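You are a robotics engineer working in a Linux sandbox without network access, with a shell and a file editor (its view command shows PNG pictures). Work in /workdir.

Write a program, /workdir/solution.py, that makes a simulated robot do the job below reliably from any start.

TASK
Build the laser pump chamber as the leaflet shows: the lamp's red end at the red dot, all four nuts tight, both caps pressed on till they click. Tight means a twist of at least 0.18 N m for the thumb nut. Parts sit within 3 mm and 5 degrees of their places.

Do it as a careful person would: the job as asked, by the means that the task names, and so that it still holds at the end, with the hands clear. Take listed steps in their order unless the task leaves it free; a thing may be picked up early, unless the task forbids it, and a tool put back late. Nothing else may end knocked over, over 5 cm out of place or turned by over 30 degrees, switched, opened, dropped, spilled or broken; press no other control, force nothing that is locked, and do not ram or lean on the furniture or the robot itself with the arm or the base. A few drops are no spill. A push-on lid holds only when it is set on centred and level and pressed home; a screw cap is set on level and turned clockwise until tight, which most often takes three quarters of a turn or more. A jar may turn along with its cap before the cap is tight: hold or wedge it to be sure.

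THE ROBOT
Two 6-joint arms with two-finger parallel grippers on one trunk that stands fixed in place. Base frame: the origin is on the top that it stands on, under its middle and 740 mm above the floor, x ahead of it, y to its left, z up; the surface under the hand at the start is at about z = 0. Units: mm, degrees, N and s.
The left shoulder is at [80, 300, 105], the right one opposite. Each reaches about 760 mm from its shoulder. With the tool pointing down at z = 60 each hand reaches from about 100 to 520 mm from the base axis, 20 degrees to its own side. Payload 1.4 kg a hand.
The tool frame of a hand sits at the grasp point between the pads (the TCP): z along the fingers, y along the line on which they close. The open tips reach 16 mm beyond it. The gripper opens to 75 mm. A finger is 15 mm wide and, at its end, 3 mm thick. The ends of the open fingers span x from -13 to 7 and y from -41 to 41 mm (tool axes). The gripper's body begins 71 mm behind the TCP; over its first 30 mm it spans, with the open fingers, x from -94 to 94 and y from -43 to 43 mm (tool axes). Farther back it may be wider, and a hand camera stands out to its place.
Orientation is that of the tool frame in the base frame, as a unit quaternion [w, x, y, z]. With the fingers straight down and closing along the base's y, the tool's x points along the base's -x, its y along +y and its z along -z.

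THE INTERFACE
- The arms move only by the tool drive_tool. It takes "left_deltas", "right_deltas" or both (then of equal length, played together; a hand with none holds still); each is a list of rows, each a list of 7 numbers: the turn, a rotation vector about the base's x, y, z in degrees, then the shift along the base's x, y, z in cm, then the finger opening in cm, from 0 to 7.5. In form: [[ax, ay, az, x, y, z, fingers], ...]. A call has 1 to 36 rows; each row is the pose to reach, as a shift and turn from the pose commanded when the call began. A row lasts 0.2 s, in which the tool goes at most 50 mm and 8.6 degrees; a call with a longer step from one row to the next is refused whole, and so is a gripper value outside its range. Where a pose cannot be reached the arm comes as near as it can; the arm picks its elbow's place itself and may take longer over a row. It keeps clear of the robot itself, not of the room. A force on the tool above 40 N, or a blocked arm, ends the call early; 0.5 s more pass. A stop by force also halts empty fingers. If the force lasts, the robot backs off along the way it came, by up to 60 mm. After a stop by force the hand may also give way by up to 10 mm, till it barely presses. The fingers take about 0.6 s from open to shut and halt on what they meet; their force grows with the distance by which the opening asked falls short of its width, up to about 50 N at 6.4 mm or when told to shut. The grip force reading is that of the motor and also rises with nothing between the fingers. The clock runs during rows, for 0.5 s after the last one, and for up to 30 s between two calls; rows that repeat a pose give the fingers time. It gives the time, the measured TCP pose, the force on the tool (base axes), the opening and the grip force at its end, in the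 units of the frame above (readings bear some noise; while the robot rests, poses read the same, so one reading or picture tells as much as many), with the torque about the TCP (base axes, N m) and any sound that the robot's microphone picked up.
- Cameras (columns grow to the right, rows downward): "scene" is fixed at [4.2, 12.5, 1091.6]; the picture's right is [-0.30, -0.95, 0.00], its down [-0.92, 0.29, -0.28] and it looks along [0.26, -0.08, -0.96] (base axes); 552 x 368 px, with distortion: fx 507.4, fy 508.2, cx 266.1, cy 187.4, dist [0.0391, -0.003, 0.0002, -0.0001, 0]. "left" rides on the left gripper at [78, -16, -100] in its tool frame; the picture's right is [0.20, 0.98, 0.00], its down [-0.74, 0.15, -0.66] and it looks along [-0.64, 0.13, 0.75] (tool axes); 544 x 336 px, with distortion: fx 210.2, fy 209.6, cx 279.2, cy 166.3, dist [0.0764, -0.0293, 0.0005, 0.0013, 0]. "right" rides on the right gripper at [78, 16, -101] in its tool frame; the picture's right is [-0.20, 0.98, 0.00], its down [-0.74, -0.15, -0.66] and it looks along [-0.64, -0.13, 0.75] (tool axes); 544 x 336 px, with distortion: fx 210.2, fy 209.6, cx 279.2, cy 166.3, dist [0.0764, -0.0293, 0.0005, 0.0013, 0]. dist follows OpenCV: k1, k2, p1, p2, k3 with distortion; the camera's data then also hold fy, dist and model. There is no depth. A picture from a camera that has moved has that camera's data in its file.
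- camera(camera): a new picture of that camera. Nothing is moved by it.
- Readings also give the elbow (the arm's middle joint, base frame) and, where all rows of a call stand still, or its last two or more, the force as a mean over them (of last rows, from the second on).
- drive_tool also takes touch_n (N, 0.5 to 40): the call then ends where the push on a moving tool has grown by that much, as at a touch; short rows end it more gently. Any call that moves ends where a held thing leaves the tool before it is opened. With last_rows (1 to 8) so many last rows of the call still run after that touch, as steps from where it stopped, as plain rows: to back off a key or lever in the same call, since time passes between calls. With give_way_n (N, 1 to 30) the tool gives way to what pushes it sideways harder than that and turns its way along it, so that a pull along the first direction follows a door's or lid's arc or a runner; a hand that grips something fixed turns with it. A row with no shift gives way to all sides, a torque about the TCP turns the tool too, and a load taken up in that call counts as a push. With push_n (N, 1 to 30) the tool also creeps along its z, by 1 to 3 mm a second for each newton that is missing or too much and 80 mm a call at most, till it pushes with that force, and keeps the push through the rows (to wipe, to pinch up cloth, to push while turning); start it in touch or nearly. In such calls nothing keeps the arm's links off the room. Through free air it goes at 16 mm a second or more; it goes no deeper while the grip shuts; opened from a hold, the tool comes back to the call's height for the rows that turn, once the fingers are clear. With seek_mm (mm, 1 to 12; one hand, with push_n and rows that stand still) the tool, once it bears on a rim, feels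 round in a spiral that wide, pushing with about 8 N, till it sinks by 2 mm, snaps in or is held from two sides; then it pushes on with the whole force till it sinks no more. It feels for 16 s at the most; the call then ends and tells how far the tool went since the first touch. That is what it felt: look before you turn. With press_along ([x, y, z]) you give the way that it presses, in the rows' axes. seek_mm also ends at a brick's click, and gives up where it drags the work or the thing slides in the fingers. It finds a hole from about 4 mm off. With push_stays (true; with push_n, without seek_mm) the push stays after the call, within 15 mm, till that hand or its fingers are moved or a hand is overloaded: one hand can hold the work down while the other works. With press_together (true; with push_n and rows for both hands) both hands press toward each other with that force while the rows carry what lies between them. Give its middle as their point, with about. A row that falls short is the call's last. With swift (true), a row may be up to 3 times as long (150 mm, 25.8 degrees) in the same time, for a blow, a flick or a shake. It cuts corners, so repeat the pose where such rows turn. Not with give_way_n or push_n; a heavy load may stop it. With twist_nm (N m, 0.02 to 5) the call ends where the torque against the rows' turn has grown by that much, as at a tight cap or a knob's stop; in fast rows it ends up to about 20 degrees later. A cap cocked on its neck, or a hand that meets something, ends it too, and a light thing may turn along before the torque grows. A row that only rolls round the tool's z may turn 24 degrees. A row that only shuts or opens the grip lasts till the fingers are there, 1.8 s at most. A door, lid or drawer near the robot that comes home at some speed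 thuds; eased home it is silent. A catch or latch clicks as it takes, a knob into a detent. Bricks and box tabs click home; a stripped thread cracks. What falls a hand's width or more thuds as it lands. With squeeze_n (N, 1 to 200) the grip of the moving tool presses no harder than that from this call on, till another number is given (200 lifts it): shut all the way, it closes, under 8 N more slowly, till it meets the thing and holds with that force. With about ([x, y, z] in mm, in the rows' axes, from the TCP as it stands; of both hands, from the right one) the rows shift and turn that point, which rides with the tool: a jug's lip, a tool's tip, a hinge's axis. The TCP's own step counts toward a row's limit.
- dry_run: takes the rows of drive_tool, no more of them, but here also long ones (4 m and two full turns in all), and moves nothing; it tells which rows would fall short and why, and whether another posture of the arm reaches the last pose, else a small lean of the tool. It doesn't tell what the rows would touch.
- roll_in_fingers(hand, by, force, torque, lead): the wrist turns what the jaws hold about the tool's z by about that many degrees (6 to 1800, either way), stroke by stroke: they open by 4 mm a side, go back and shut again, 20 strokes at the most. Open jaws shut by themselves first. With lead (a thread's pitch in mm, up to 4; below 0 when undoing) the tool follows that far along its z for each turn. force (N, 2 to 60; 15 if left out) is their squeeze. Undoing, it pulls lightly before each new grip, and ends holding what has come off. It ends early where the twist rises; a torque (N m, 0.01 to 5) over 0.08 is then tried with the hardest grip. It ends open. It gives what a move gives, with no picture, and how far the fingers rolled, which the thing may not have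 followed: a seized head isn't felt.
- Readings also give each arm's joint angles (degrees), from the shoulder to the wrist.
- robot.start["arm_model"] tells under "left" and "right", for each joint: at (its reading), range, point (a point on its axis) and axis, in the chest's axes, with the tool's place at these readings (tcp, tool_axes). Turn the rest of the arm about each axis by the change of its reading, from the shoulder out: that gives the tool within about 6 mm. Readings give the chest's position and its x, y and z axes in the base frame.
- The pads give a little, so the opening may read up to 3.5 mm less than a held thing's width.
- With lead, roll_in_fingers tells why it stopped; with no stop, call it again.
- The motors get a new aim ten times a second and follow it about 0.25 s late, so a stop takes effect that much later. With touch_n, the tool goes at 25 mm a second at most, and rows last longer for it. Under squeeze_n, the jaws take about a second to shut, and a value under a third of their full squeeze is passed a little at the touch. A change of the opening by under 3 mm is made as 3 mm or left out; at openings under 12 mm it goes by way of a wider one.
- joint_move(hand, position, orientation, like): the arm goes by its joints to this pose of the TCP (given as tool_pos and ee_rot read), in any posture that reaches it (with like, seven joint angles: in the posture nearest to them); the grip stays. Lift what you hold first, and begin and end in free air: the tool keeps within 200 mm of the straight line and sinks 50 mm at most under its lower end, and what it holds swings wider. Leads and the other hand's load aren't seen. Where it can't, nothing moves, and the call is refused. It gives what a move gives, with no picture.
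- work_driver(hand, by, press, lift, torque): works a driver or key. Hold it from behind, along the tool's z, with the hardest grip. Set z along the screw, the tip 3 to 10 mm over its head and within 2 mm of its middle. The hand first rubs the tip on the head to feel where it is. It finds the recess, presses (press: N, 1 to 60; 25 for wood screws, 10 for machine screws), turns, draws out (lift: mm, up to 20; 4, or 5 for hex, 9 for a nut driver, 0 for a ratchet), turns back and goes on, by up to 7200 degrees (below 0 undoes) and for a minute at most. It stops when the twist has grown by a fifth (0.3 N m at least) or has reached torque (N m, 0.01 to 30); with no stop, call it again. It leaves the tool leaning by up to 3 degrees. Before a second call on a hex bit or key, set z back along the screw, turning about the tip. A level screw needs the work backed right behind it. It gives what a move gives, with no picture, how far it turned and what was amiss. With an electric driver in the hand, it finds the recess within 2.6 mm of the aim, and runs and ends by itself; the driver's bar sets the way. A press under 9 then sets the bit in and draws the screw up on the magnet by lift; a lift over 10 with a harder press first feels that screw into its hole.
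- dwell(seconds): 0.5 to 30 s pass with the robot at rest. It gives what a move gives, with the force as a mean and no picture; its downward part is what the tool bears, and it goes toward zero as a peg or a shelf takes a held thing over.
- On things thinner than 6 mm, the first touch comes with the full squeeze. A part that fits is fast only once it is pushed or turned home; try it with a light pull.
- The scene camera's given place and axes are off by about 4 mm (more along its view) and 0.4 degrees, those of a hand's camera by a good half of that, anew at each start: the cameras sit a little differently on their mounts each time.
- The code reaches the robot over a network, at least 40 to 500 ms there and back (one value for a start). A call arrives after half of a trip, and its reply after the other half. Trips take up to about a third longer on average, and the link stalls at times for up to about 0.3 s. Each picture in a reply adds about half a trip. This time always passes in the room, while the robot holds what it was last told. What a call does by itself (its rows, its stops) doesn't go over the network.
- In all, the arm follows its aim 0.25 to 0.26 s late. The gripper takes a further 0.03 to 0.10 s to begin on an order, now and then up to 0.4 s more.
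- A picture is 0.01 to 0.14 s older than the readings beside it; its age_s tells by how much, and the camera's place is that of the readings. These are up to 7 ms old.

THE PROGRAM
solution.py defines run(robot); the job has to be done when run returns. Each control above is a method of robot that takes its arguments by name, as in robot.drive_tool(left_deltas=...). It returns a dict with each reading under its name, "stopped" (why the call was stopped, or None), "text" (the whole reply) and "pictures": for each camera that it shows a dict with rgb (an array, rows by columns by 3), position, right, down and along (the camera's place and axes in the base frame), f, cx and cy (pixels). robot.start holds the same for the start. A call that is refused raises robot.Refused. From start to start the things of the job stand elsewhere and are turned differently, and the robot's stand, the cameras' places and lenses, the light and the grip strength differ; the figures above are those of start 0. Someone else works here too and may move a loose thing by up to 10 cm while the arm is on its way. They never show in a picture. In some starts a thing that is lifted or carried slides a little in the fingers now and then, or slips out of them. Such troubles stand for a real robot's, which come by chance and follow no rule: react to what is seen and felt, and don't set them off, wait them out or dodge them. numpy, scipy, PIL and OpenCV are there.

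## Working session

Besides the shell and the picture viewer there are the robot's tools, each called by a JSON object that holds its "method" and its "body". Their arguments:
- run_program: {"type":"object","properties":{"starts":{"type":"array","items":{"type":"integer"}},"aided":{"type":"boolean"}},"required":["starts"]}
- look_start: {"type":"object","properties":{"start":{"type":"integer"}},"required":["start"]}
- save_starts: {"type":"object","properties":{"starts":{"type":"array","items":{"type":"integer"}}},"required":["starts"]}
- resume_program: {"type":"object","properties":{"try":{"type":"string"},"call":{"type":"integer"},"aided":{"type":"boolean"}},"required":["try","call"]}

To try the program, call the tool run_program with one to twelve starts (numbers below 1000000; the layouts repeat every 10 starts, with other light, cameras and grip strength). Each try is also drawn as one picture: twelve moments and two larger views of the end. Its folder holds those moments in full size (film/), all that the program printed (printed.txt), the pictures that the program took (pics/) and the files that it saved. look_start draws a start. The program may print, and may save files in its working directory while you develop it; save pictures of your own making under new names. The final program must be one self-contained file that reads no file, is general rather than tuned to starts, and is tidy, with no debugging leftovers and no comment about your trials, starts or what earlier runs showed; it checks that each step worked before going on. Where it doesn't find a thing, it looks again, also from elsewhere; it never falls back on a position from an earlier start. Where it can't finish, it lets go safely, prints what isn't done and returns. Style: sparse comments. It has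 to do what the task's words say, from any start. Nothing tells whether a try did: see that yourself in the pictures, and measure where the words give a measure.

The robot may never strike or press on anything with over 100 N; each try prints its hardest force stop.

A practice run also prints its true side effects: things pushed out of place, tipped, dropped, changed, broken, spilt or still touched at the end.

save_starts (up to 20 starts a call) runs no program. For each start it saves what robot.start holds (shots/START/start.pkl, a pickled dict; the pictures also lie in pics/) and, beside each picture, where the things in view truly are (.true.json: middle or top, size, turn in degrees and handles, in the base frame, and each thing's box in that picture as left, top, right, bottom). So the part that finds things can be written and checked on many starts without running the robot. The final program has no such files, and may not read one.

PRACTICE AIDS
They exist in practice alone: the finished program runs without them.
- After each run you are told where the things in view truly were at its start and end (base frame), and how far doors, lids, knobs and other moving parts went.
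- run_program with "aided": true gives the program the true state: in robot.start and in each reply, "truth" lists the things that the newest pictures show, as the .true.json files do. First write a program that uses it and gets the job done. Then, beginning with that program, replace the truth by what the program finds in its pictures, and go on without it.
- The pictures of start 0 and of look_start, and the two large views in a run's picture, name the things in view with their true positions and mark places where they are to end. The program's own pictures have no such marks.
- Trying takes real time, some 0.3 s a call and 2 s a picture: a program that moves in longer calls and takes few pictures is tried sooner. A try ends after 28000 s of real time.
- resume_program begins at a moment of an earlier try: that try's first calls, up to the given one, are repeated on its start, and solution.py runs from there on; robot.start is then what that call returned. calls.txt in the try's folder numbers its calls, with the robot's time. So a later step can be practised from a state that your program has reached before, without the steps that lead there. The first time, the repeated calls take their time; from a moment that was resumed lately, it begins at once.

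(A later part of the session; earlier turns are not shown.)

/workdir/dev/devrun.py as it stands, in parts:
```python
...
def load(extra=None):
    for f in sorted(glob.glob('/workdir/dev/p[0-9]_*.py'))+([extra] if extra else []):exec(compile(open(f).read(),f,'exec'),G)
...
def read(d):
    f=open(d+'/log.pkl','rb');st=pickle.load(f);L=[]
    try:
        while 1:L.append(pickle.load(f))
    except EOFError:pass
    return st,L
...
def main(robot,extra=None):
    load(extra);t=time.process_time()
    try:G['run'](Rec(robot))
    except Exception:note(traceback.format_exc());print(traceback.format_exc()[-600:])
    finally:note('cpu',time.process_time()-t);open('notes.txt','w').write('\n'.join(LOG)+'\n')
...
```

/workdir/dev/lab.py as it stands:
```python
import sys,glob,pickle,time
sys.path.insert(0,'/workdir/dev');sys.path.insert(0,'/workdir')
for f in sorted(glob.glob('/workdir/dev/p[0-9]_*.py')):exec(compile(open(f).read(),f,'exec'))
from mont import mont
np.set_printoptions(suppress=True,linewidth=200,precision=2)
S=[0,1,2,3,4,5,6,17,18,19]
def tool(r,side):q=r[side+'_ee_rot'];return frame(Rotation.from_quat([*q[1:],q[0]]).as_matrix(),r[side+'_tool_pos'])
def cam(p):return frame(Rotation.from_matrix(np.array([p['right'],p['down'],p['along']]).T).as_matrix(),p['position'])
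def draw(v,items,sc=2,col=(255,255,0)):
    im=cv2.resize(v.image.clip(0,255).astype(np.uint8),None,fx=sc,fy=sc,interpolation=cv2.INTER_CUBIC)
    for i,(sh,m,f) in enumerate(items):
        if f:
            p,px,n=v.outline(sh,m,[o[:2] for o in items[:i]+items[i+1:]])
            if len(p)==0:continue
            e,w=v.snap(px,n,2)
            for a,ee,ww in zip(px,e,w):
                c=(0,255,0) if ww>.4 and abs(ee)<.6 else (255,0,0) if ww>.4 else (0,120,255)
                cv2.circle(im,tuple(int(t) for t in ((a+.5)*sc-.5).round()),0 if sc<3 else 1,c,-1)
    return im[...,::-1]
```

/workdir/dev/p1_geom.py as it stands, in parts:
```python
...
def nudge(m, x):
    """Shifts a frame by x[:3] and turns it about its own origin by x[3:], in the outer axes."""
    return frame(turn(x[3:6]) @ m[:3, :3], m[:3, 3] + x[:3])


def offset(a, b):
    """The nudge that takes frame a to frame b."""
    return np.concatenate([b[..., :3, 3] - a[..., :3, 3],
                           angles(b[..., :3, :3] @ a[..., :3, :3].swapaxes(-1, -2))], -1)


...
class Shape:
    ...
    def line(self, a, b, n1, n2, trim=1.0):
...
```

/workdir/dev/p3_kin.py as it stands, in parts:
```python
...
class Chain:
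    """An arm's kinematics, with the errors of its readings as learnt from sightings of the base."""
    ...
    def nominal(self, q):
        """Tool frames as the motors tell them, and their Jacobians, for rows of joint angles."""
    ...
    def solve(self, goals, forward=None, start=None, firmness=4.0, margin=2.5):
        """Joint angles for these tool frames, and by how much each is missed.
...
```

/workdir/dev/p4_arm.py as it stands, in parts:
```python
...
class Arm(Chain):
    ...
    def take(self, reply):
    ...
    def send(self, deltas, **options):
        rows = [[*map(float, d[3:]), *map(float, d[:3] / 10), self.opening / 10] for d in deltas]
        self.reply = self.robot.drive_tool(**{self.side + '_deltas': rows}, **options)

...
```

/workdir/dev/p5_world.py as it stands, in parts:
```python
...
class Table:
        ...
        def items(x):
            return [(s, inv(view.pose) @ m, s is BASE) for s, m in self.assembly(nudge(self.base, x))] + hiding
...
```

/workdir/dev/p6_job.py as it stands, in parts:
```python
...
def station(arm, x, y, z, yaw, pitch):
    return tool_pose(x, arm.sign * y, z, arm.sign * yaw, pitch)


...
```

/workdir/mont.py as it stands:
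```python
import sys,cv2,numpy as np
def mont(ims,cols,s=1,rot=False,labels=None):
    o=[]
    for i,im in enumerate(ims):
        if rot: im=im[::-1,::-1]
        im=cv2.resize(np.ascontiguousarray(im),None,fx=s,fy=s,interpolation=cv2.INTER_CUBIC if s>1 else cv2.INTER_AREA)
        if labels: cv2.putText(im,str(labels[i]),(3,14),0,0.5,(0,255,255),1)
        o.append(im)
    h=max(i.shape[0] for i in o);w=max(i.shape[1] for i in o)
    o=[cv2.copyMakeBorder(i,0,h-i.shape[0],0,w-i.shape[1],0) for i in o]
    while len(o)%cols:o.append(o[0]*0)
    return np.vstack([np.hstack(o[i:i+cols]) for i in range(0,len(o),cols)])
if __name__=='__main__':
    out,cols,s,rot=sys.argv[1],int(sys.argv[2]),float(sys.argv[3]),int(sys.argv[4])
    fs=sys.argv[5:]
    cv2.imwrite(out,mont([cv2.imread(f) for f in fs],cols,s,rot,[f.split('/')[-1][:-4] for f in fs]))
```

```bash
cd /workdir; cat > /tmp/f1.py <<'E'
import sys;sys.path.insert(0,'/workdir/dev')
exec(open('/workdir/dev/lab.py').read())
import devrun
st,L=devrun.read(sys.argv[1]);side=sys.argv[2];lo,hi=int(sys.argv[3]),int(sys.argv[4])
c=Chain(st,side);prev=st
def ik(m,r):return c.solve([m],c.nominal,np.array(r[side+'_joint angles'])[c.joints],margin=-20)[0][0]
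for i,(n,k,r) in enumerate(L,1):
    if n!='drive_tool' or isinstance(r,str):continue
    if side+'_deltas' in k and lo<=i<=hi:
        d=np.array(k[side+'_deltas'][-1]);p=tool(prev,side);q0=ik(p,prev);q1=ik(tool(r,side),r)
        qc=ik(nudge(p,np.r_[d[3:6]*10,d[:3]]),r)
        print(i,'cmd',qc-q0,'miss',qc-q1,'F',r[side+'_contact_force'],'S' if r['stopped'] else '')
    prev=r
E
OMP_NUM_THREADS=1 python3 /tmp/f1.py runs/007_start18 right 1 62; python3 - <<'E'
import sys;sys.path.insert(0,'/workdir/dev')
import pickle,numpy as np
for s in [0,1,2,3,4,5,6,17,18,19]:
    st,log=pickle.load(open(f'/workdir/runs/005_start{s}/log.pkl','rb'))
    F=[];
    for e in log:
        for x in (e if isinstance(e,(tuple,list)) else [e]):
            if isinstance(x,dict) and 'right_contact_force' in x:F.append(x['right_contact_force']+x['left_contact_force'])
    print(s,len(F),np.abs(F).max(0).round(1),np.std(F,0).round(1))
E
```

```text
1 cmd [ 2.93 -7.25 10.4  -7.76  0.58  2.73] miss [ 0.15 -0.49  0.46 -0.12  0.18  0.18] F [2.8, -0.1, 1.0] 
3 cmd [  7.37 -29.09  27.78   7.66  -0.69   7.39] miss [-0.05 -0.14 -0.07  0.35 -0.4  -0.26] F [1.3, -0.5, 0.5] 
5 cmd [28.62  9.47 -8.31 -4.25  0.22 28.44] miss [-0.14  0.7  -0.42 -0.49  0.61  0.23] F [-0.2, -1.3, -1.2] 
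7 cmd [ -1.09  28.36 -31.05  -0.08   2.48  -0.59] miss [-0.12 -0.1   0.65 -0.09 -0.09 -0.14] F [-2.1, -2.1, -1.3] 
9 cmd [-1.66 -2.11  4.09  0.53 -2.14 38.45] miss [-0.09 -0.81  0.55 -0.07 -0.24  0.1 ] F [1.8, 1.5, 0.6] 
11 cmd [   5.68   -5.72    6.33   -6.29   -5.92 -124.21] miss [ 0.07 -0.35  0.18 -0.26 -0.28 -0.67] F [1.3, 1.4, 0.4] 
13 cmd [  4.15  10.2  -15.19  -1.96   5.97  48.2 ] miss [-0.06  1.31 -1.5   0.58  0.28  0.69] F [-1.0, -1.0, -0.4] 
15 cmd [-13.34   7.38 -13.58   6.87   2.73  12.42] miss [-0.27 -0.36  0.86 -0.15  0.01 -0.36] F [-2.5, -1.3, -1.3] 
17 cmd [-21.48 -18.16  26.58 -11.19   0.25  -1.79] miss [-0.21 -0.87  0.87 -0.76 -0.8  -0.38] F [5.0, 0.7, 3.0] 
19 cmd [-19.67 -10.4   15.22   9.66  -3.78 -19.44] miss [ 0.36 -0.07  0.13  0.39  0.36  0.09] F [2.2, 0.2, 1.4] 
39 cmd [ 32.99 -14.1   29.81 -15.24  -2.72  44.94] miss [ 0.34 -0.43  0.74 -0.64 -0.03  0.59] F [2.2, -1.0, 0.0] 
41 cmd [ 0.78  0.73  2.76 -4.18  0.46  1.09] miss [ 0.13  0.68  0.12 -0.36  0.48  0.07] F [-0.9, -1.1, 0.3] 
42 cmd [ 0.11  2.71  3.82 -6.08  0.48  0.05] miss [-0.18  0.02 -0.48  0.52  0.05 -0.35] F [-0.4, -0.2, 0.7] 
44 cmd [-0.44  0.05 -0.38  0.41  0.09 -0.42] miss [-0.03  0.02 -0.35  0.39  0.1   0.1 ] F [-0.8, -0.4, 0.4] 
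45 cmd [-0. -0. -0.  0.  0. -0.] miss [-0.05 -0.32  0.11 -0.13 -0.33 -0.05] F [-0.4, 0.2, 1.1] 
46 cmd [ 0.08 -2.65 -4.5   6.97 -0.07  0.  ] miss [-0.06 -0.62 -0.44  0.64 -0.05 -0.24] F [0.6, 0.0, -0.9] 
48 cmd [ 11.39  31.94 -54.35  21.94  -0.42  -0.34] miss [-0.09  0.79 -0.69  0.46 -0.29 -0.13] F [-2.3, -1.8, -2.1] 
50 cmd [-0.24  0.88  0.29 -0.41 -0.34 -0.28] miss [-0.12 -0.22  0.46 -0.49 -0.15 -0.03] F [-1.8, -0.6, -1.8] 
51 cmd [-0.17 -0.38  0.46 -0.49 -0.15  0.  ] miss [-0.05 -0.28  0.46 -0.3   0.06  0.23] F [-1.5, -1.3, -1.3] 
52 cmd [-0.02 -0.28  0.46 -0.3   0.18  0.3 ] miss [-0.03 -0.32  0.41 -0.02  0.04 -0.17] F [0.8, -0.1, 0.2] 
53 cmd [-0.04 -0.32  0.41  0.02  0.04 -0.27] miss [-0.01 -0.38  0.43 -0.03  0.11 -0.12] F [0.2, 0.6, 0.2] 
55 cmd [ 0.06 -0.4   0.58 -0.27  0.06 -0.06] miss [ 0.09 -0.03 -0.34  0.1   0.04  0.33] F [3.1, 1.8, 0.1] 
56 cmd [ 0.19  0.   -0.42  0.22  0.04  0.42] miss [ 0.09  0.1  -0.4   0.12  0.04  0.09] F [-0.2, -0.2, -1.6] 
57 cmd [ 0.17  0.21 -0.4   0.12  0.04  0.09] miss [ 0.05  0.16 -0.02  0.11  0.08 -0.05] F [-0.5, -1.4, -0.4] 
58 cmd [ 0.03  0.17  0.01  0.11  0.09 -0.13] miss [ 0.03  0.14  0.13 -0.14  0.07 -0.01] F [-0.5, -0.6, -2.3] 
59 cmd [ 0.03  0.11  1.93 -1.98  0.07  0.01] miss [ 0.1   0.09  0.51 -0.29  0.02  0.19] F [0.3, -0.7, -0.9] 
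60 cmd [  0.06   1.38  10.94 -12.    -0.04   0.24] miss [ 0.25  2.07  7.84 -9.38  0.24  0.42] F [-2.0, -2.0, -2.1] S
61 cmd [ 0. -0.  0. -0.  0.  0.] miss [-0.13 -0.18  0.1  -0.04 -0.18 -0.24] F [-1.3, -1.0, -0.7] 
62 cmd [ -0.31  -1.7  -13.83  12.44  -0.39  -0.01] miss [-0.19 -1.2   0.78 -0.53 -0.43 -0.29] F [-0.5, 0.2, -0.8] 
0 34 [2.4 2.5 1.9 3.6 1.9 2.4] [1.2 0.9 0.9 1.2 0.7 0.8]
1 34 [2.3 2.3 1.7 2.7 1.8 1.9] [1.2 0.8 0.8 0.9 0.6 0.7]
2 34 [2.7 1.5 1.8 2.2 1.6 1.8] [1.1 0.6 0.8 1.  0.6 0.7]
3 34 [4.1 2.6 2.3 1.7 2.2 1.1] [1.4 0.9 0.8 0.6 0.7 0.5]
4 34 [2.7 2.5 1.6 2.6 1.7 1.5] [1.1 0.8 0.8 1.1 0.8 0.7]
5 34 [3.  2.1 2.  1.9 1.6 1.6] [1.3 0.7 0.9 0.9 0.6 0.7]
6 34 [2.9 2.2 1.5 5.2 2.2 2.4] [1.1 0.8 0.7 1.3 0.7 0.8]
17 34 [2.5 1.8 1.8 2.5 2.4 2. ] [1.3 0.7 0.8 0.9 0.8 0.7]
18 34 [2.6 2.1 1.6 4.1 4.9 2.4] [1.  0.8 0.7 1.3 1.2 0.8]
19 34 [2.6 2.5 1.7 3.9 4.7 2.6] [1.2 0.8 0.8 1.4 1.1 0.9]
```

```bash
cd /workdir
cat > dev/x1.py <<'E'
def run(robot):
    rng=np.random.default_rng(1)
    for side in ('right','left'):
        arm=Arm(robot,side)
        arm.line(station(arm,332,54,115,0,3),35)
        c=arm.pose
        for i in range(70):
            s=rng.choice([0,0.7,1.5,3,6],p=[.1,.25,.3,.2,.15])
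            d=np.r_[rng.normal(size=3)*s,rng.normal(size=3)*s*0.3]+0.2*offset(arm.pose,c)*(s>0)
            arm.send([d]*2);arm.take(arm.reply)
        arm.line(station(arm,*PARK),35)
E
cat > solution.py <<'E'
import sys;sys.path.insert(0,'/workdir/dev')
import devrun
def run(robot):devrun.main(robot,'/workdir/dev/x1.py')
E
```

```text
(no output)
```

{"method": "run_program", "body": {"starts": [0,3,18], "aided": true}}

```text
start 0: the program ran to its end; ended at 183 s after 144 calls; force stops 0; side effects: none; picture: runs/009_start0/film.png
truly, at the start (base frame, mm): tube saddle middle [202.0, -166.0, 12.0], turned -84.0 degrees; tube clamp middle [298.0, -282.0, 9.0], turned -78.0 degrees; tube saddle middle [279.0, -215.0, 12.0], turned -84.0 degrees; tube clamp middle [265.0, -351.0, 9.0], turned -87.0 degrees; flat reflector middle [442.0, 209.0, 7.0], turned -14.0 degrees; arched reflector middle [441.0, 345.0, 15.0], turned -6.0 degrees; laser rod middle [331.0, 272.0, 20.0], turned -111.0 degrees; arc lamp middle [286.0, 289.0, 20.0], turned -111.0 degrees; chamber cover middle [449.0, -284.0, 13.0], turned -91.0 degrees; thumb nut middle [451.0, 44.0, 8.0], turned -65.0 degrees; thumb nut middle [485.0, -23.0, 8.0], turned -90.0 degrees; thumb nut middle [365.0, -160.0, 8.0], turned -78.0 degrees; thumb nut middle [422.0, -155.0, 8.0], turned -119.0 degrees; blue port cap middle [448.0, 90.0, 11.0], turned -98.0 degrees; orange port cap middle [443.0, 134.0, 11.0], turned -112.0 degrees; tube rest middle [309.0, 281.0, 10.0], turned -111.0 degrees
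truly, at the end (base frame, mm): tube saddle middle [202.0, -166.0, 12.0], turned -84.0 degrees; tube clamp middle [298.0, -282.0, 9.0], turned -78.0 degrees; tube saddle middle [279.0, -215.0, 12.0], turned -84.0 degrees; tube clamp middle [265.0, -351.0, 9.0], turned -87.0 degrees; flat reflector middle [442.0, 209.0, 7.0], turned -14.0 degrees; arched reflector middle [441.0, 345.0, 15.0], turned -6.0 degrees; laser rod middle [331.0, 272.0, 20.0], turned -111.0 degrees; arc lamp middle [286.0, 289.0, 20.0], turned -111.0 degrees; chamber cover middle [449.0, -284.0, 13.0], turned -91.0 degrees; thumb nut middle [451.0, 44.0, 8.0], turned -65.0 degrees; thumb nut middle [485.0, -23.0, 8.0], turned -90.0 degrees; thumb nut middle [365.0, -160.0, 8.0], turned -78.0 degrees; thumb nut middle [422.0, -155.0, 8.0], turned -119.0 degrees; blue port cap middle [448.0, 90.0, 11.0], turned -98.0 degrees; orange port cap middle [443.0, 134.0, 11.0], turned -112.0 degrees; tube rest middle [309.0, 281.0, 10.0], turned -111.0 degrees

start 3: the program ran to its end; ended at 170 s after 144 calls; force stops 0; side effects: none; picture: runs/009_start3/film.png
truly, at the start (base frame, mm): tube saddle middle [203.0, -182.0, 12.0], turned -92.0 degrees; tube clamp middle [254.0, -247.0, 9.0], turned -91.0 degrees; tube saddle middle [335.0, -167.0, 12.0], turned -99.0 degrees; tube clamp middle [260.0, -315.0, 9.0], turned -84.0 degrees; flat reflector middle [440.0, 180.0, 7.0], turned 0.0 degrees; arched reflector middle [467.0, 283.0, 15.0], turned 29.0 degrees; laser rod middle [329.0, 296.0, 20.0], turned -74.0 degrees; arc lamp middle [283.0, 283.0, 20.0], turned -74.0 degrees; chamber cover middle [444.0, -307.0, 13.0], turned -104.0 degrees; thumb nut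 middle [452.0, 48.0, 8.0], turned -88.0 degrees; thumb nut middle [492.0, 3.0, 8.0], turned -103.0 degrees; thumb nut middle [428.0, -85.0, 8.0], turned -79.0 degrees; thumb nut middle [441.0, -150.0, 8.0], turned -81.0 degrees; blue port cap middle [421.0, 112.0, 11.0], turned -103.0 degrees; orange port cap middle [484.0, 122.0, 11.0], turned -94.0 degrees; tube rest middle [307.0, 290.0, 10.0], turned -74.0 degrees
truly, at the end (base frame, mm): tube saddle middle [203.0, -182.0, 12.0], turned -92.0 degrees; tube clamp middle [254.0, -247.0, 9.0], turned -91.0 degrees; tube saddle middle [335.0, -167.0, 12.0], turned -99.0 degrees; tube clamp middle [260.0, -315.0, 9.0], turned -84.0 degrees; flat reflector middle [440.0, 180.0, 7.0], turned 0.0 degrees; arched reflector middle [467.0, 283.0, 15.0], turned 29.0 degrees; laser rod middle [329.0, 296.0, 20.0], turned -74.0 degrees; arc lamp middle [283.0, 283.0, 20.0], turned -74.0 degrees; chamber cover middle [444.0, -307.0, 13.0], turned -104.0 degrees; thumb nut middle [452.0, 48.0, 8.0], turned -88.0 degrees; thumb nut middle [492.0, 3.0, 8.0], turned -103.0 degrees; thumb nut middle [428.0, -85.0, 8.0], turned -79.0 degrees; thumb nut middle [441.0, -150.0, 8.0], turned -81.0 degrees; blue port cap middle [421.0, 112.0, 11.0], turned -103.0 degrees; orange port cap middle [484.0, 122.0, 11.0], turned -94.0 degrees; tube rest middle [307.0, 290.0, 10.0], turned -74.0 degrees

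start 18: the program ran to its end; ended at 207 s after 144 calls; force stops 0; side effects: none; picture: runs/009_start18/film.png
truly, at the start (base frame, mm): tube saddle middle [206.0, -105.0, 12.0], turned -109.0 degrees; tube clamp middle [349.0, -267.0, 9.0], turned -113.0 degrees; tube saddle middle [235.0, -182.0, 12.0], turned -101.0 degrees; tube clamp middle [335.0, -345.0, 9.0], turned -122.0 degrees; flat reflector middle [449.0, 198.0, 7.0], turned 28.0 degrees; arched reflector middle [461.0, 327.0, 15.0], turned 5.0 degrees; laser rod middle [339.0, 270.0, 20.0], turned -104.0 degrees; arc lamp middle [292.0, 281.0, 20.0], turned -104.0 degrees; chamber cover middle [471.0, -267.0, 13.0], turned -90.0 degrees; thumb nut middle [496.0, 6.0, 8.0], turned -105.0 degrees; thumb nut middle [437.0, -11.0, 8.0], turned -92.0 degrees; thumb nut middle [468.0, -58.0, 8.0], turned -82.0 degrees; thumb nut middle [353.0, -170.0, 8.0], turned -58.0 degrees; blue port cap middle [434.0, 41.0, 11.0], turned -105.0 degrees; orange port cap middle [442.0, 112.0, 11.0], turned -99.0 degrees; tube rest middle [316.0, 275.0, 10.0], turned -104.0 degrees
truly, at the end (base frame, mm): tube saddle middle [206.0, -105.0, 12.0], turned -109.0 degrees; tube clamp middle [349.0, -267.0, 9.0], turned -113.0 degrees; tube saddle middle [235.0, -182.0, 12.0], turned -101.0 degrees; tube clamp middle [335.0, -345.0, 9.0], turned -122.0 degrees; flat reflector middle [449.0, 198.0, 7.0], turned 28.0 degrees; arched reflector middle [461.0, 327.0, 15.0], turned 5.0 degrees; laser rod middle [339.0, 270.0, 20.0], turned -104.0 degrees; arc lamp middle [292.0, 281.0, 20.0], turned -104.0 degrees; chamber cover middle [471.0, -267.0, 13.0], turned -90.0 degrees; thumb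 nut middle [496.0, 6.0, 8.0], turned -105.0 degrees; thumb nut middle [437.0, -11.0, 8.0], turned -92.0 degrees; thumb nut middle [468.0, -58.0, 8.0], turned -82.0 degrees; thumb nut middle [353.0, -170.0, 8.0], turned -58.0 degrees; blue port cap middle [434.0, 41.0, 11.0], turned -105.0 degrees; orange port cap middle [442.0, 112.0, 11.0], turned -99.0 degrees; tube rest middle [316.0, 275.0, 10.0], turned -104.0 degrees
```

```bash
cd /workdir; cat > /tmp/f2.py <<'E'
import sys;sys.path.insert(0,'/workdir/dev')
exec(open('/workdir/dev/lab.py').read())
import devrun
import matplotlib;matplotlib.use('Agg')
E
cat > /tmp/f2.py <<'E'
import sys;sys.path.insert(0,'/workdir/dev')
exec(open('/workdir/dev/lab.py').read())
import devrun
D={}
for s in (0,3,18):
  st,L=devrun.read(f'runs/009_start{s}')
  for side in ('right','left'):
    c=Chain(st,side)
    def ik(m,r):return c.solve([m],c.nominal,np.array(r[side+'_joint angles'])[c.joints],margin=-20)[0][0]
    R=[(k,r) for n,k,r in L if side+'_deltas' in k][:71]
    cmd=tool(R[0][1],side);C=[];Q=[];T=[]
    for i,(k,r) in enumerate(R):
        if i:
            d=np.array(k[side+'_deltas'][-1]);cmd=nudge(cmd,np.r_[d[3:6]*10,d[:3]])
        C.append(ik(cmd,r));Q.append(ik(tool(r,side),r))
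        J=c.nominal(Q[-1][None])[1][0]
        T.append(J[:3].T@np.array(r[side+'_contact_force'])*57.3/1000+J[3:].T@np.array(r[side+'_moment']))
    C,Q,T=map(np.array,(C,Q,T));D[s,side]=(C,Q,T)
    lag=C-Q
    print(s,side,'lag range',np.percentile(lag,95,0)-np.percentile(lag,5,0),'corr',np.array([np.corrcoef(lag[:,j],T[:,j])[0,1] for j in range(6)]),'deg/Nm',np.array([np.polyfit(T[:,j],lag[:,j],1)[0] for j in range(6)]))
    out=[]
    for j in range(6):
        best=(9,)
        for F in np.arange(0,1.2,.025):
          for g in (1,.9,.8,.7,.6,.5):
            s_=0;e=[]
            for i in range(1,len(C)):
                dc=C[i,j]-C[i-1,j];dq=Q[i,j]-Q[i-1,j]
                pred=np.clip(s_+g*dc,-F,F)-s_
                e.append(dc-dq-pred);s_=np.clip(s_+dc-dq,-F,F)
            best=min(best,(np.std(e[3:]),F,g))
        out.append(f'{best[0]:.2f}/{np.std(np.diff(lag[:,j])):.2f} F={best[1]:.2f} g={best[2]}')
    print('   ',' | '.join(out))
pickle.dump(D,open('/tmp/fr.pkl','wb'))
C,Q,T=D[18,'right']
for j in (0,2):
  print(np.diff(C[:30,j]));print((C-Q)[1:30,j]);print(T[1:30,j])
E
OMP_NUM_THREADS=1 python3 /tmp/f2.py
```

```text
0 right lag range [0.53 1.33 1.38 1.06 0.62 0.59] corr [-0.06  0.49 -0.53  0.43 -0.09 -0.28] deg/Nm [-0.04  0.6  -0.3   0.25 -0.19 -0.65]
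    0.10/0.16 F=0.25 g=0.6 | 0.19/0.40 F=0.55 g=1 | 0.27/0.44 F=0.38 g=0.9 | 0.24/0.38 F=0.33 g=0.9 | 0.12/0.23 F=0.23 g=0.7 | 0.10/0.23 F=0.23 g=0.8
0 left lag range [0.46 1.24 1.17 1.01 0.74 0.62] corr [-0.11  0.26 -0.43  0.35 -0.14 -0.05] deg/Nm [-0.07  0.37 -0.25  0.22 -0.37 -0.15]
    0.11/0.17 F=0.23 g=0.5 | 0.20/0.43 F=0.50 g=1 | 0.29/0.45 F=0.38 g=1 | 0.24/0.39 F=0.33 g=1 | 0.16/0.28 F=0.35 g=0.7 | 0.15/0.25 F=0.25 g=0.7
3 right lag range [0.55 1.06 1.13 0.96 0.63 0.69] corr [-0.17  0.45 -0.56  0.42  0.13 -0.03] deg/Nm [-0.14  0.54 -0.31  0.26  0.3  -0.11]
    0.11/0.18 F=0.25 g=0.6 | 0.19/0.36 F=0.53 g=0.8 | 0.29/0.39 F=0.55 g=0.5 | 0.20/0.31 F=0.35 g=0.8 | 0.12/0.26 F=0.28 g=0.8 | 0.13/0.23 F=0.20 g=0.8
3 left lag range [0.52 1.12 1.49 1.11 0.64 0.85] corr [-0.02  0.48 -0.35  0.35 -0.11 -0.13] deg/Nm [-0.02  0.59 -0.24  0.26 -0.29 -0.49]
    0.12/0.18 F=0.20 g=0.6 | 0.24/0.50 F=0.58 g=0.9 | 0.40/0.56 F=0.53 g=0.7 | 0.31/0.43 F=0.40 g=0.5 | 0.14/0.27 F=0.28 g=0.9 | 0.15/0.26 F=0.25 g=0.7
18 right lag range [0.41 1.18 1.16 0.86 0.74 0.65] corr [-0.13  0.46 -0.42  0.32 -0.04 -0.24] deg/Nm [-0.08  0.65 -0.27  0.2  -0.09 -0.84]
    0.07/0.16 F=0.20 g=0.6 | 0.17/0.36 F=0.40 g=1 | 0.25/0.40 F=0.48 g=0.7 | 0.20/0.31 F=0.33 g=0.7 | 0.11/0.25 F=0.33 g=0.6 | 0.11/0.22 F=0.23 g=0.7
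18 left lag range [0.52 1.15 1.1  1.   0.79 0.75] corr [-0.4   0.3  -0.44  0.41  0.18 -0.2 ] deg/Nm [-0.31  0.35 -0.24  0.26  0.48 -0.73]
    0.10/0.18 F=0.23 g=0.6 | 0.18/0.42 F=0.53 g=0.8 | 0.27/0.42 F=0.48 g=0.5 | 0.23/0.34 F=0.40 g=0.5 | 0.14/0.29 F=0.38 g=0.6 | 0.14/0.30 F=0.33 g=0.8
[-0.26  0.    0.03  0.14  0.07  0.    0.07 -0.51 -1.17  0.17 -0.04  0.36  0.    0.56 -0.28  0.06 -0.08 -0.8   0.11  0.19 -0.01  0.17  0.15  0.01  0.15 -1.35  0.26  1.61 -0.39]
[-0.23 -0.19 -0.08 -0.12 -0.06 -0.09  0.02 -0.35 -0.25 -0.12 -0.14  0.04  0.04 -0.07 -0.17 -0.15 -0.12 -0.27 -0.18 -0.02 -0.   -0.12  0.13  0.07  0.12 -0.33 -0.22  0.08 -0.06]
[ 0.14 -0.31  0.09  0.12  0.32  0.01 -0.19  0.25  0.26  0.03 -0.36 -0.08 -0.39 -0.28 -0.09  0.13 -0.14  0.03  0.08 -0.16 -0.12 -0.3   0.15 -0.09 -0.15 -0.19  0.3   0.25  0.2 ]
[ 0.24  0.37 -0.15 -0.25 -0.7   0.    0.5  -1.17  2.31  2.07 -0.57  1.22  0.   -1.62 -1.68  0.42 -1.69  0.16  0.21  0.57  0.12  0.5  -1.26 -0.57  0.29  3.07 -0.86 -3.52  0.48]
[0.49 0.82 0.68 0.54 0.56 0.65 1.26 0.44 1.03 1.24 0.67 1.39 1.42 0.65 0.42 1.02 0.7  0.98 1.14 1.72 1.58 1.12 0.58 0.38 0.96 0.99 0.38 0.21 0.68]
[ 0.41  0.46  0.54  0.17  1.53  0.64 -0.14  0.53 -0.6  -0.38 -0.02  0.17 -0.09  0.38  0.64  0.56  0.83  0.01  0.43 -0.52  0.22 -1.1   0.26  0.29 -0.12 -0.76  0.63  0.73  0.43]
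```

```bash
cd /workdir; cat > /tmp/f3.py <<'E'
import sys;sys.path.insert(0,'/workdir/dev')
exec(open('/workdir/dev/lab.py').read())
import devrun
D=pickle.load(open('/tmp/fr.pkl','rb'))
st,L=devrun.read(f'runs/009_start0')
F=np.array([.2,.52,.45,.35,.28,.24])
for (s,side),(C,Q,T) in D.items():
    c=Chain(st,side);J=c.nominal(Q.mean(0)[None])[1][0]
    s_=np.zeros(6);E=[];R=[]
    for i in range(1,len(C)):
        dc=C[i]-C[i-1];dq=Q[i]-Q[i-1]
        pred=np.clip(s_+.8*dc,-F,F)-s_
        E.append(J@(dc-dq-pred));R.append(J@(dc-dq));s_=np.clip(s_+dc-dq,-F,F)
    z=np.abs(np.diff(C,axis=0)).max(1)<1e-3
    print(s,side,np.std(R[3:],0),np.std(E[3:],0),'zero moves',np.std(np.array(R)[z],0))
C,Q,T=D[18,'right'];c=Chain(st,'right');J=c.nominal(Q.mean(0)[None])[1][0]
for i in range(1,26):print(J@(C[i]-C[i-1]),J@(C[i]-Q[i]-(C-Q).mean(0)),C[i]-Q[i]-(C-Q).mean(0))
E
OMP_NUM_THREADS=1 python3 /tmp/f3.py
```

```text
0 right [0.81 0.76 1.33 0.28 0.3  0.21] [0.79 0.51 0.8  0.17 0.19 0.13] zero moves [0.07 0.25 0.11 0.06 0.04 0.  ]
0 left [0.89 0.76 1.52 0.37 0.32 0.24] [0.76 0.79 0.84 0.19 0.2  0.19] zero moves [0.37 0.22 0.05 0.   0.09 0.09]
3 right [0.87 0.93 1.12 0.27 0.29 0.23] [0.67 0.85 0.81 0.15 0.16 0.17] zero moves [0.24 0.32 0.09 0.   0.07 0.08]
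3 left [0.78 0.95 1.66 0.33 0.36 0.25] [0.71 0.72 1.13 0.18 0.17 0.14] zero moves [0.13 0.05 0.   0.   0.05 0.  ]
18 right [0.9  0.72 1.35 0.27 0.29 0.23] [0.56 0.48 0.86 0.15 0.14 0.12] zero moves [0.03 0.11 0.04 0.   0.   0.04]
18 left [0.74 0.8  1.46 0.34 0.34 0.25] [0.61 0.61 0.77 0.16 0.14 0.15] zero moves [0.04 0.05 0.09 0.   0.   0.05]
[ 1.23  0.5  -1.95  0.41  0.2  -0.24] [ 1.65 -0.14 -1.64 -0.14  0.21 -0.12] [-0.18  0.53 -0.36  0.09 -0.02 -0.06]
[ 0.35  0.2   0.15  0.21 -0.32 -0.06] [ 1.8   0.17 -1.29  0.07 -0.11 -0.06] [-0.14  0.22 -0.03 -0.32  0.01 -0.08]
[ 0.2  -0.24 -0.07 -0.2  -0.04  0.04] [ 1.7   0.22 -1.36 -0.14 -0.15  0.09] [-0.04  0.32 -0.18 -0.18  0.19 -0.13]
[ 0.7   0.43 -1.74 -0.43 -0.02 -0.05] [ 1.59  0.07 -2.6  -0.34  0.18 -0.07] [-0.07  0.64 -0.31  0.02  0.15 -0.02]
[-0.25  1.19 -0.48 -0.08  0.49  0.19] [ 0.69  0.44 -0.67 -0.08  0.09  0.01] [-0.01  0.32 -0.3   0.1   0.   -0.02]
[-0. -0. -0.  0. -0. -0.] [ 0.69  0.14 -0.78 -0.08  0.09  0.01] [-0.04  0.27 -0.2   0.05  0.   -0.06]
[-1.35 -0.63  0.77  0.06 -0.13  0.16] [-0.76 -0.59 -0.7  -0.13 -0.03  0.17] [ 0.06 -0.18  0.41 -0.18  0.12 -0.11]
[ 0.27 -3.03  2.84 -0.4   0.78 -0.92] [ 1.94 -0.45  0.4   0.14  0.04 -0.27] [-0.31  0.23 -0.41  0.13 -0.14 -0.03]
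[-0.13 -7.68 -1.74  0.27  0.33 -1.67] [ 0.6  -0.41  1.5   0.38 -0.19 -0.47] [-0.21 -0.37  0.18 -0.19 -0.16  0.27]
[ 0.42  0.06  1.73  0.91 -1.76  0.59] [-0.06 -0.86  0.74  0.14 -0.23  0.11] [-0.07 -0.4   0.39 -0.26  0.03 -0.18]
[-0.88  0.03  1.51  0.05  0.43  0.21] [-0.25 -0.22  1.65  0.2   0.09 -0.02] [-0.1  -0.12 -0.19  0.25 -0.22 -0.06]
[-0.67  0.07  2.75  0.13 -1.44 -0.75] [-0.91 -0.46  1.88  0.2  -0.44  0.03] [ 0.08 -0.7   0.54 -0.3   0.12  0.04]
[0. 0. 0. 0. 0. 0.] [-0.91 -0.46  1.78  0.2  -0.44  0.03] [ 0.08 -0.7   0.56 -0.33  0.12  0.04]
[-0.65  1.11  1.26 -1.09  0.12  0.52] [ 0.19 -0.65  0.36 -0.18  0.01  0.12] [-0.03  0.08 -0.2   0.24  0.13 -0.15]
[ 0.9  -0.68  1.66 -0.05  0.87  1.51] [ 0.32 -0.56 -0.95 -0.22  0.44  0.25] [-0.12  0.49 -0.43  0.42 -0.13 -0.37]
[-1.48 -0.95  1.18  0.01 -0.1   0.19] [-0.46 -1.01  0.24  0.03  0.12  0.22] [-0.1  -0.14  0.17  0.04 -0.12 -0.32]
[ 2.48  1.54 -1.54 -0.55  0.59 -0.84] [ 0.09 -0.5  -0.69 -0.18  0.25 -0.15] [-0.08  0.23 -0.15  0.23 -0.01  0.07]
[ 1.9  -1.18 -5.1   0.43  1.22 -0.29] [ 0.09 -0.57 -2.41  0.01  0.56  0.01] [-0.23  0.34  0.12 -0.04 -0.36 -0.21]
[-0.35  0.76 -1.04  0.05  0.01  0.17] [-0.35 -0.01 -2.06  0.17  0.45  0.17] [-0.14  0.17  0.28 -0.21 -0.43 -0.29]
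[-1.27 -1.2  -1.45 -0.68 -0.13 -0.78] [-1.22 -1.11 -3.   -0.29  0.2  -0.14] [ 0.02 -0.11  0.86 -0.41  0.12  0.15]
[ 1.45  1.25 -0.38  0.4  -0.35  0.23] [ 0.04 -0.05 -2.39 -0.01 -0.15  0.09] [ 0.04 -0.14  0.72 -0.7   0.1  -0.05]
[-0.29 -0.42  1.1  -0.08 -0.64 -0.08] [ 0.18 -0.55  0.73  0.13 -0.22 -0.09] [-0.07 -0.31  0.26 -0.21  0.03  0.02]
[ 1.66 -0.24  0.6  -0.74 -0.11  0.75] [ 0.31 -0.03 -0.87 -0.48 -0.09  0.32] [ 0.18  0.31 -0.28  0.19  0.43 -0.16]
[-1.99  1.84  0.95  0.51  0.87  0.4 ] [-0.68  1.32 -0.52  0.03  0.44  0.48] [ 0.12  0.45 -0.47  0.34 -0.32 -0.35]
[-1.16  1.43 -0.1   0.24  0.03 -0.49] [-1.53  1.15 -1.05  0.04  0.36 -0.02] [ 0.16  0.13  0.1   0.03 -0.24  0.19]
```

```bash
cd /workdir
head -3 runs/008*/calls.txt; tail -3 runs/008*/calls.txt; ls runs/008*; python3 - <<'E'
import sys;sys.path.insert(0,'/workdir/dev')
import devrun
st,L=devrun.read('runs/007_start18')
print([k for k in L[44][2].keys()]);print(L[44][2]['text'][-700:])
E
```

```text
1 1.5 s drive_tool
2 2.0 s camera
3 4.6 s drive_tool
64 117.9 s drive_tool
65 128.2 s drive_tool
66 128.7 s camera
calls.txt
film
film.png
pics
printed.txt
solution.py
['stopped', 'text', 'clock', 'left_tool_pos', 'left_ee_rot', 'left_contact_force', 'left_mean force', 'left_moment', 'left_finger_gap', 'left_grip_force', 'left_joint angles', 'left_elbow', 'right_tool_pos', 'right_ee_rot', 'right_contact_force', 'right_mean force', 'right_moment', 'right_finger_gap', 'right_grip_force', 'right_joint angles', 'right_elbow', "right joints allow a turn about the tool's z of", 'chest position', 'chest axes', 'truth', 'pictures']
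an force: [0.98, -0.32, 0.38]
left_moment: [0.02, -0.03, 0.02]
left_finger_gap: 74.9
left_grip_force: 0.1
left_joint angles: [-7.8, 9.4, 0.0, 94.5, 75.9, 90.3, -7.4]
left_elbow: [122.0, 309.0, 366.0]
right_tool_pos: [233.2, -180.3, 21.3]
right_ee_rot: [-0.011, 0.108, 0.994, 0.016]
right_contact_force: [-0.4, 0.2, 1.1]
right_mean force: [-0.27, -0.01, 0.17]
right_moment: [-0.01, -0.04, 0.02]
right_finger_gap: 17.6
right_grip_force: 42.9
right_joint angles: [25.5, -1.1, 0.0, 130.4, 50.8, 87.8, 37.9]
right_elbow: [73.0, -294.1, 369.2]
right joints allow a turn about the tool's z of: [80.0, -170.0]
chest position: [-0.1, 0.0, 104.9]
chest axes: [[1.0, 0.0, 0.0], [0.0, 1.0, 0.0], [0.0, 0.0, 1.0]]
```

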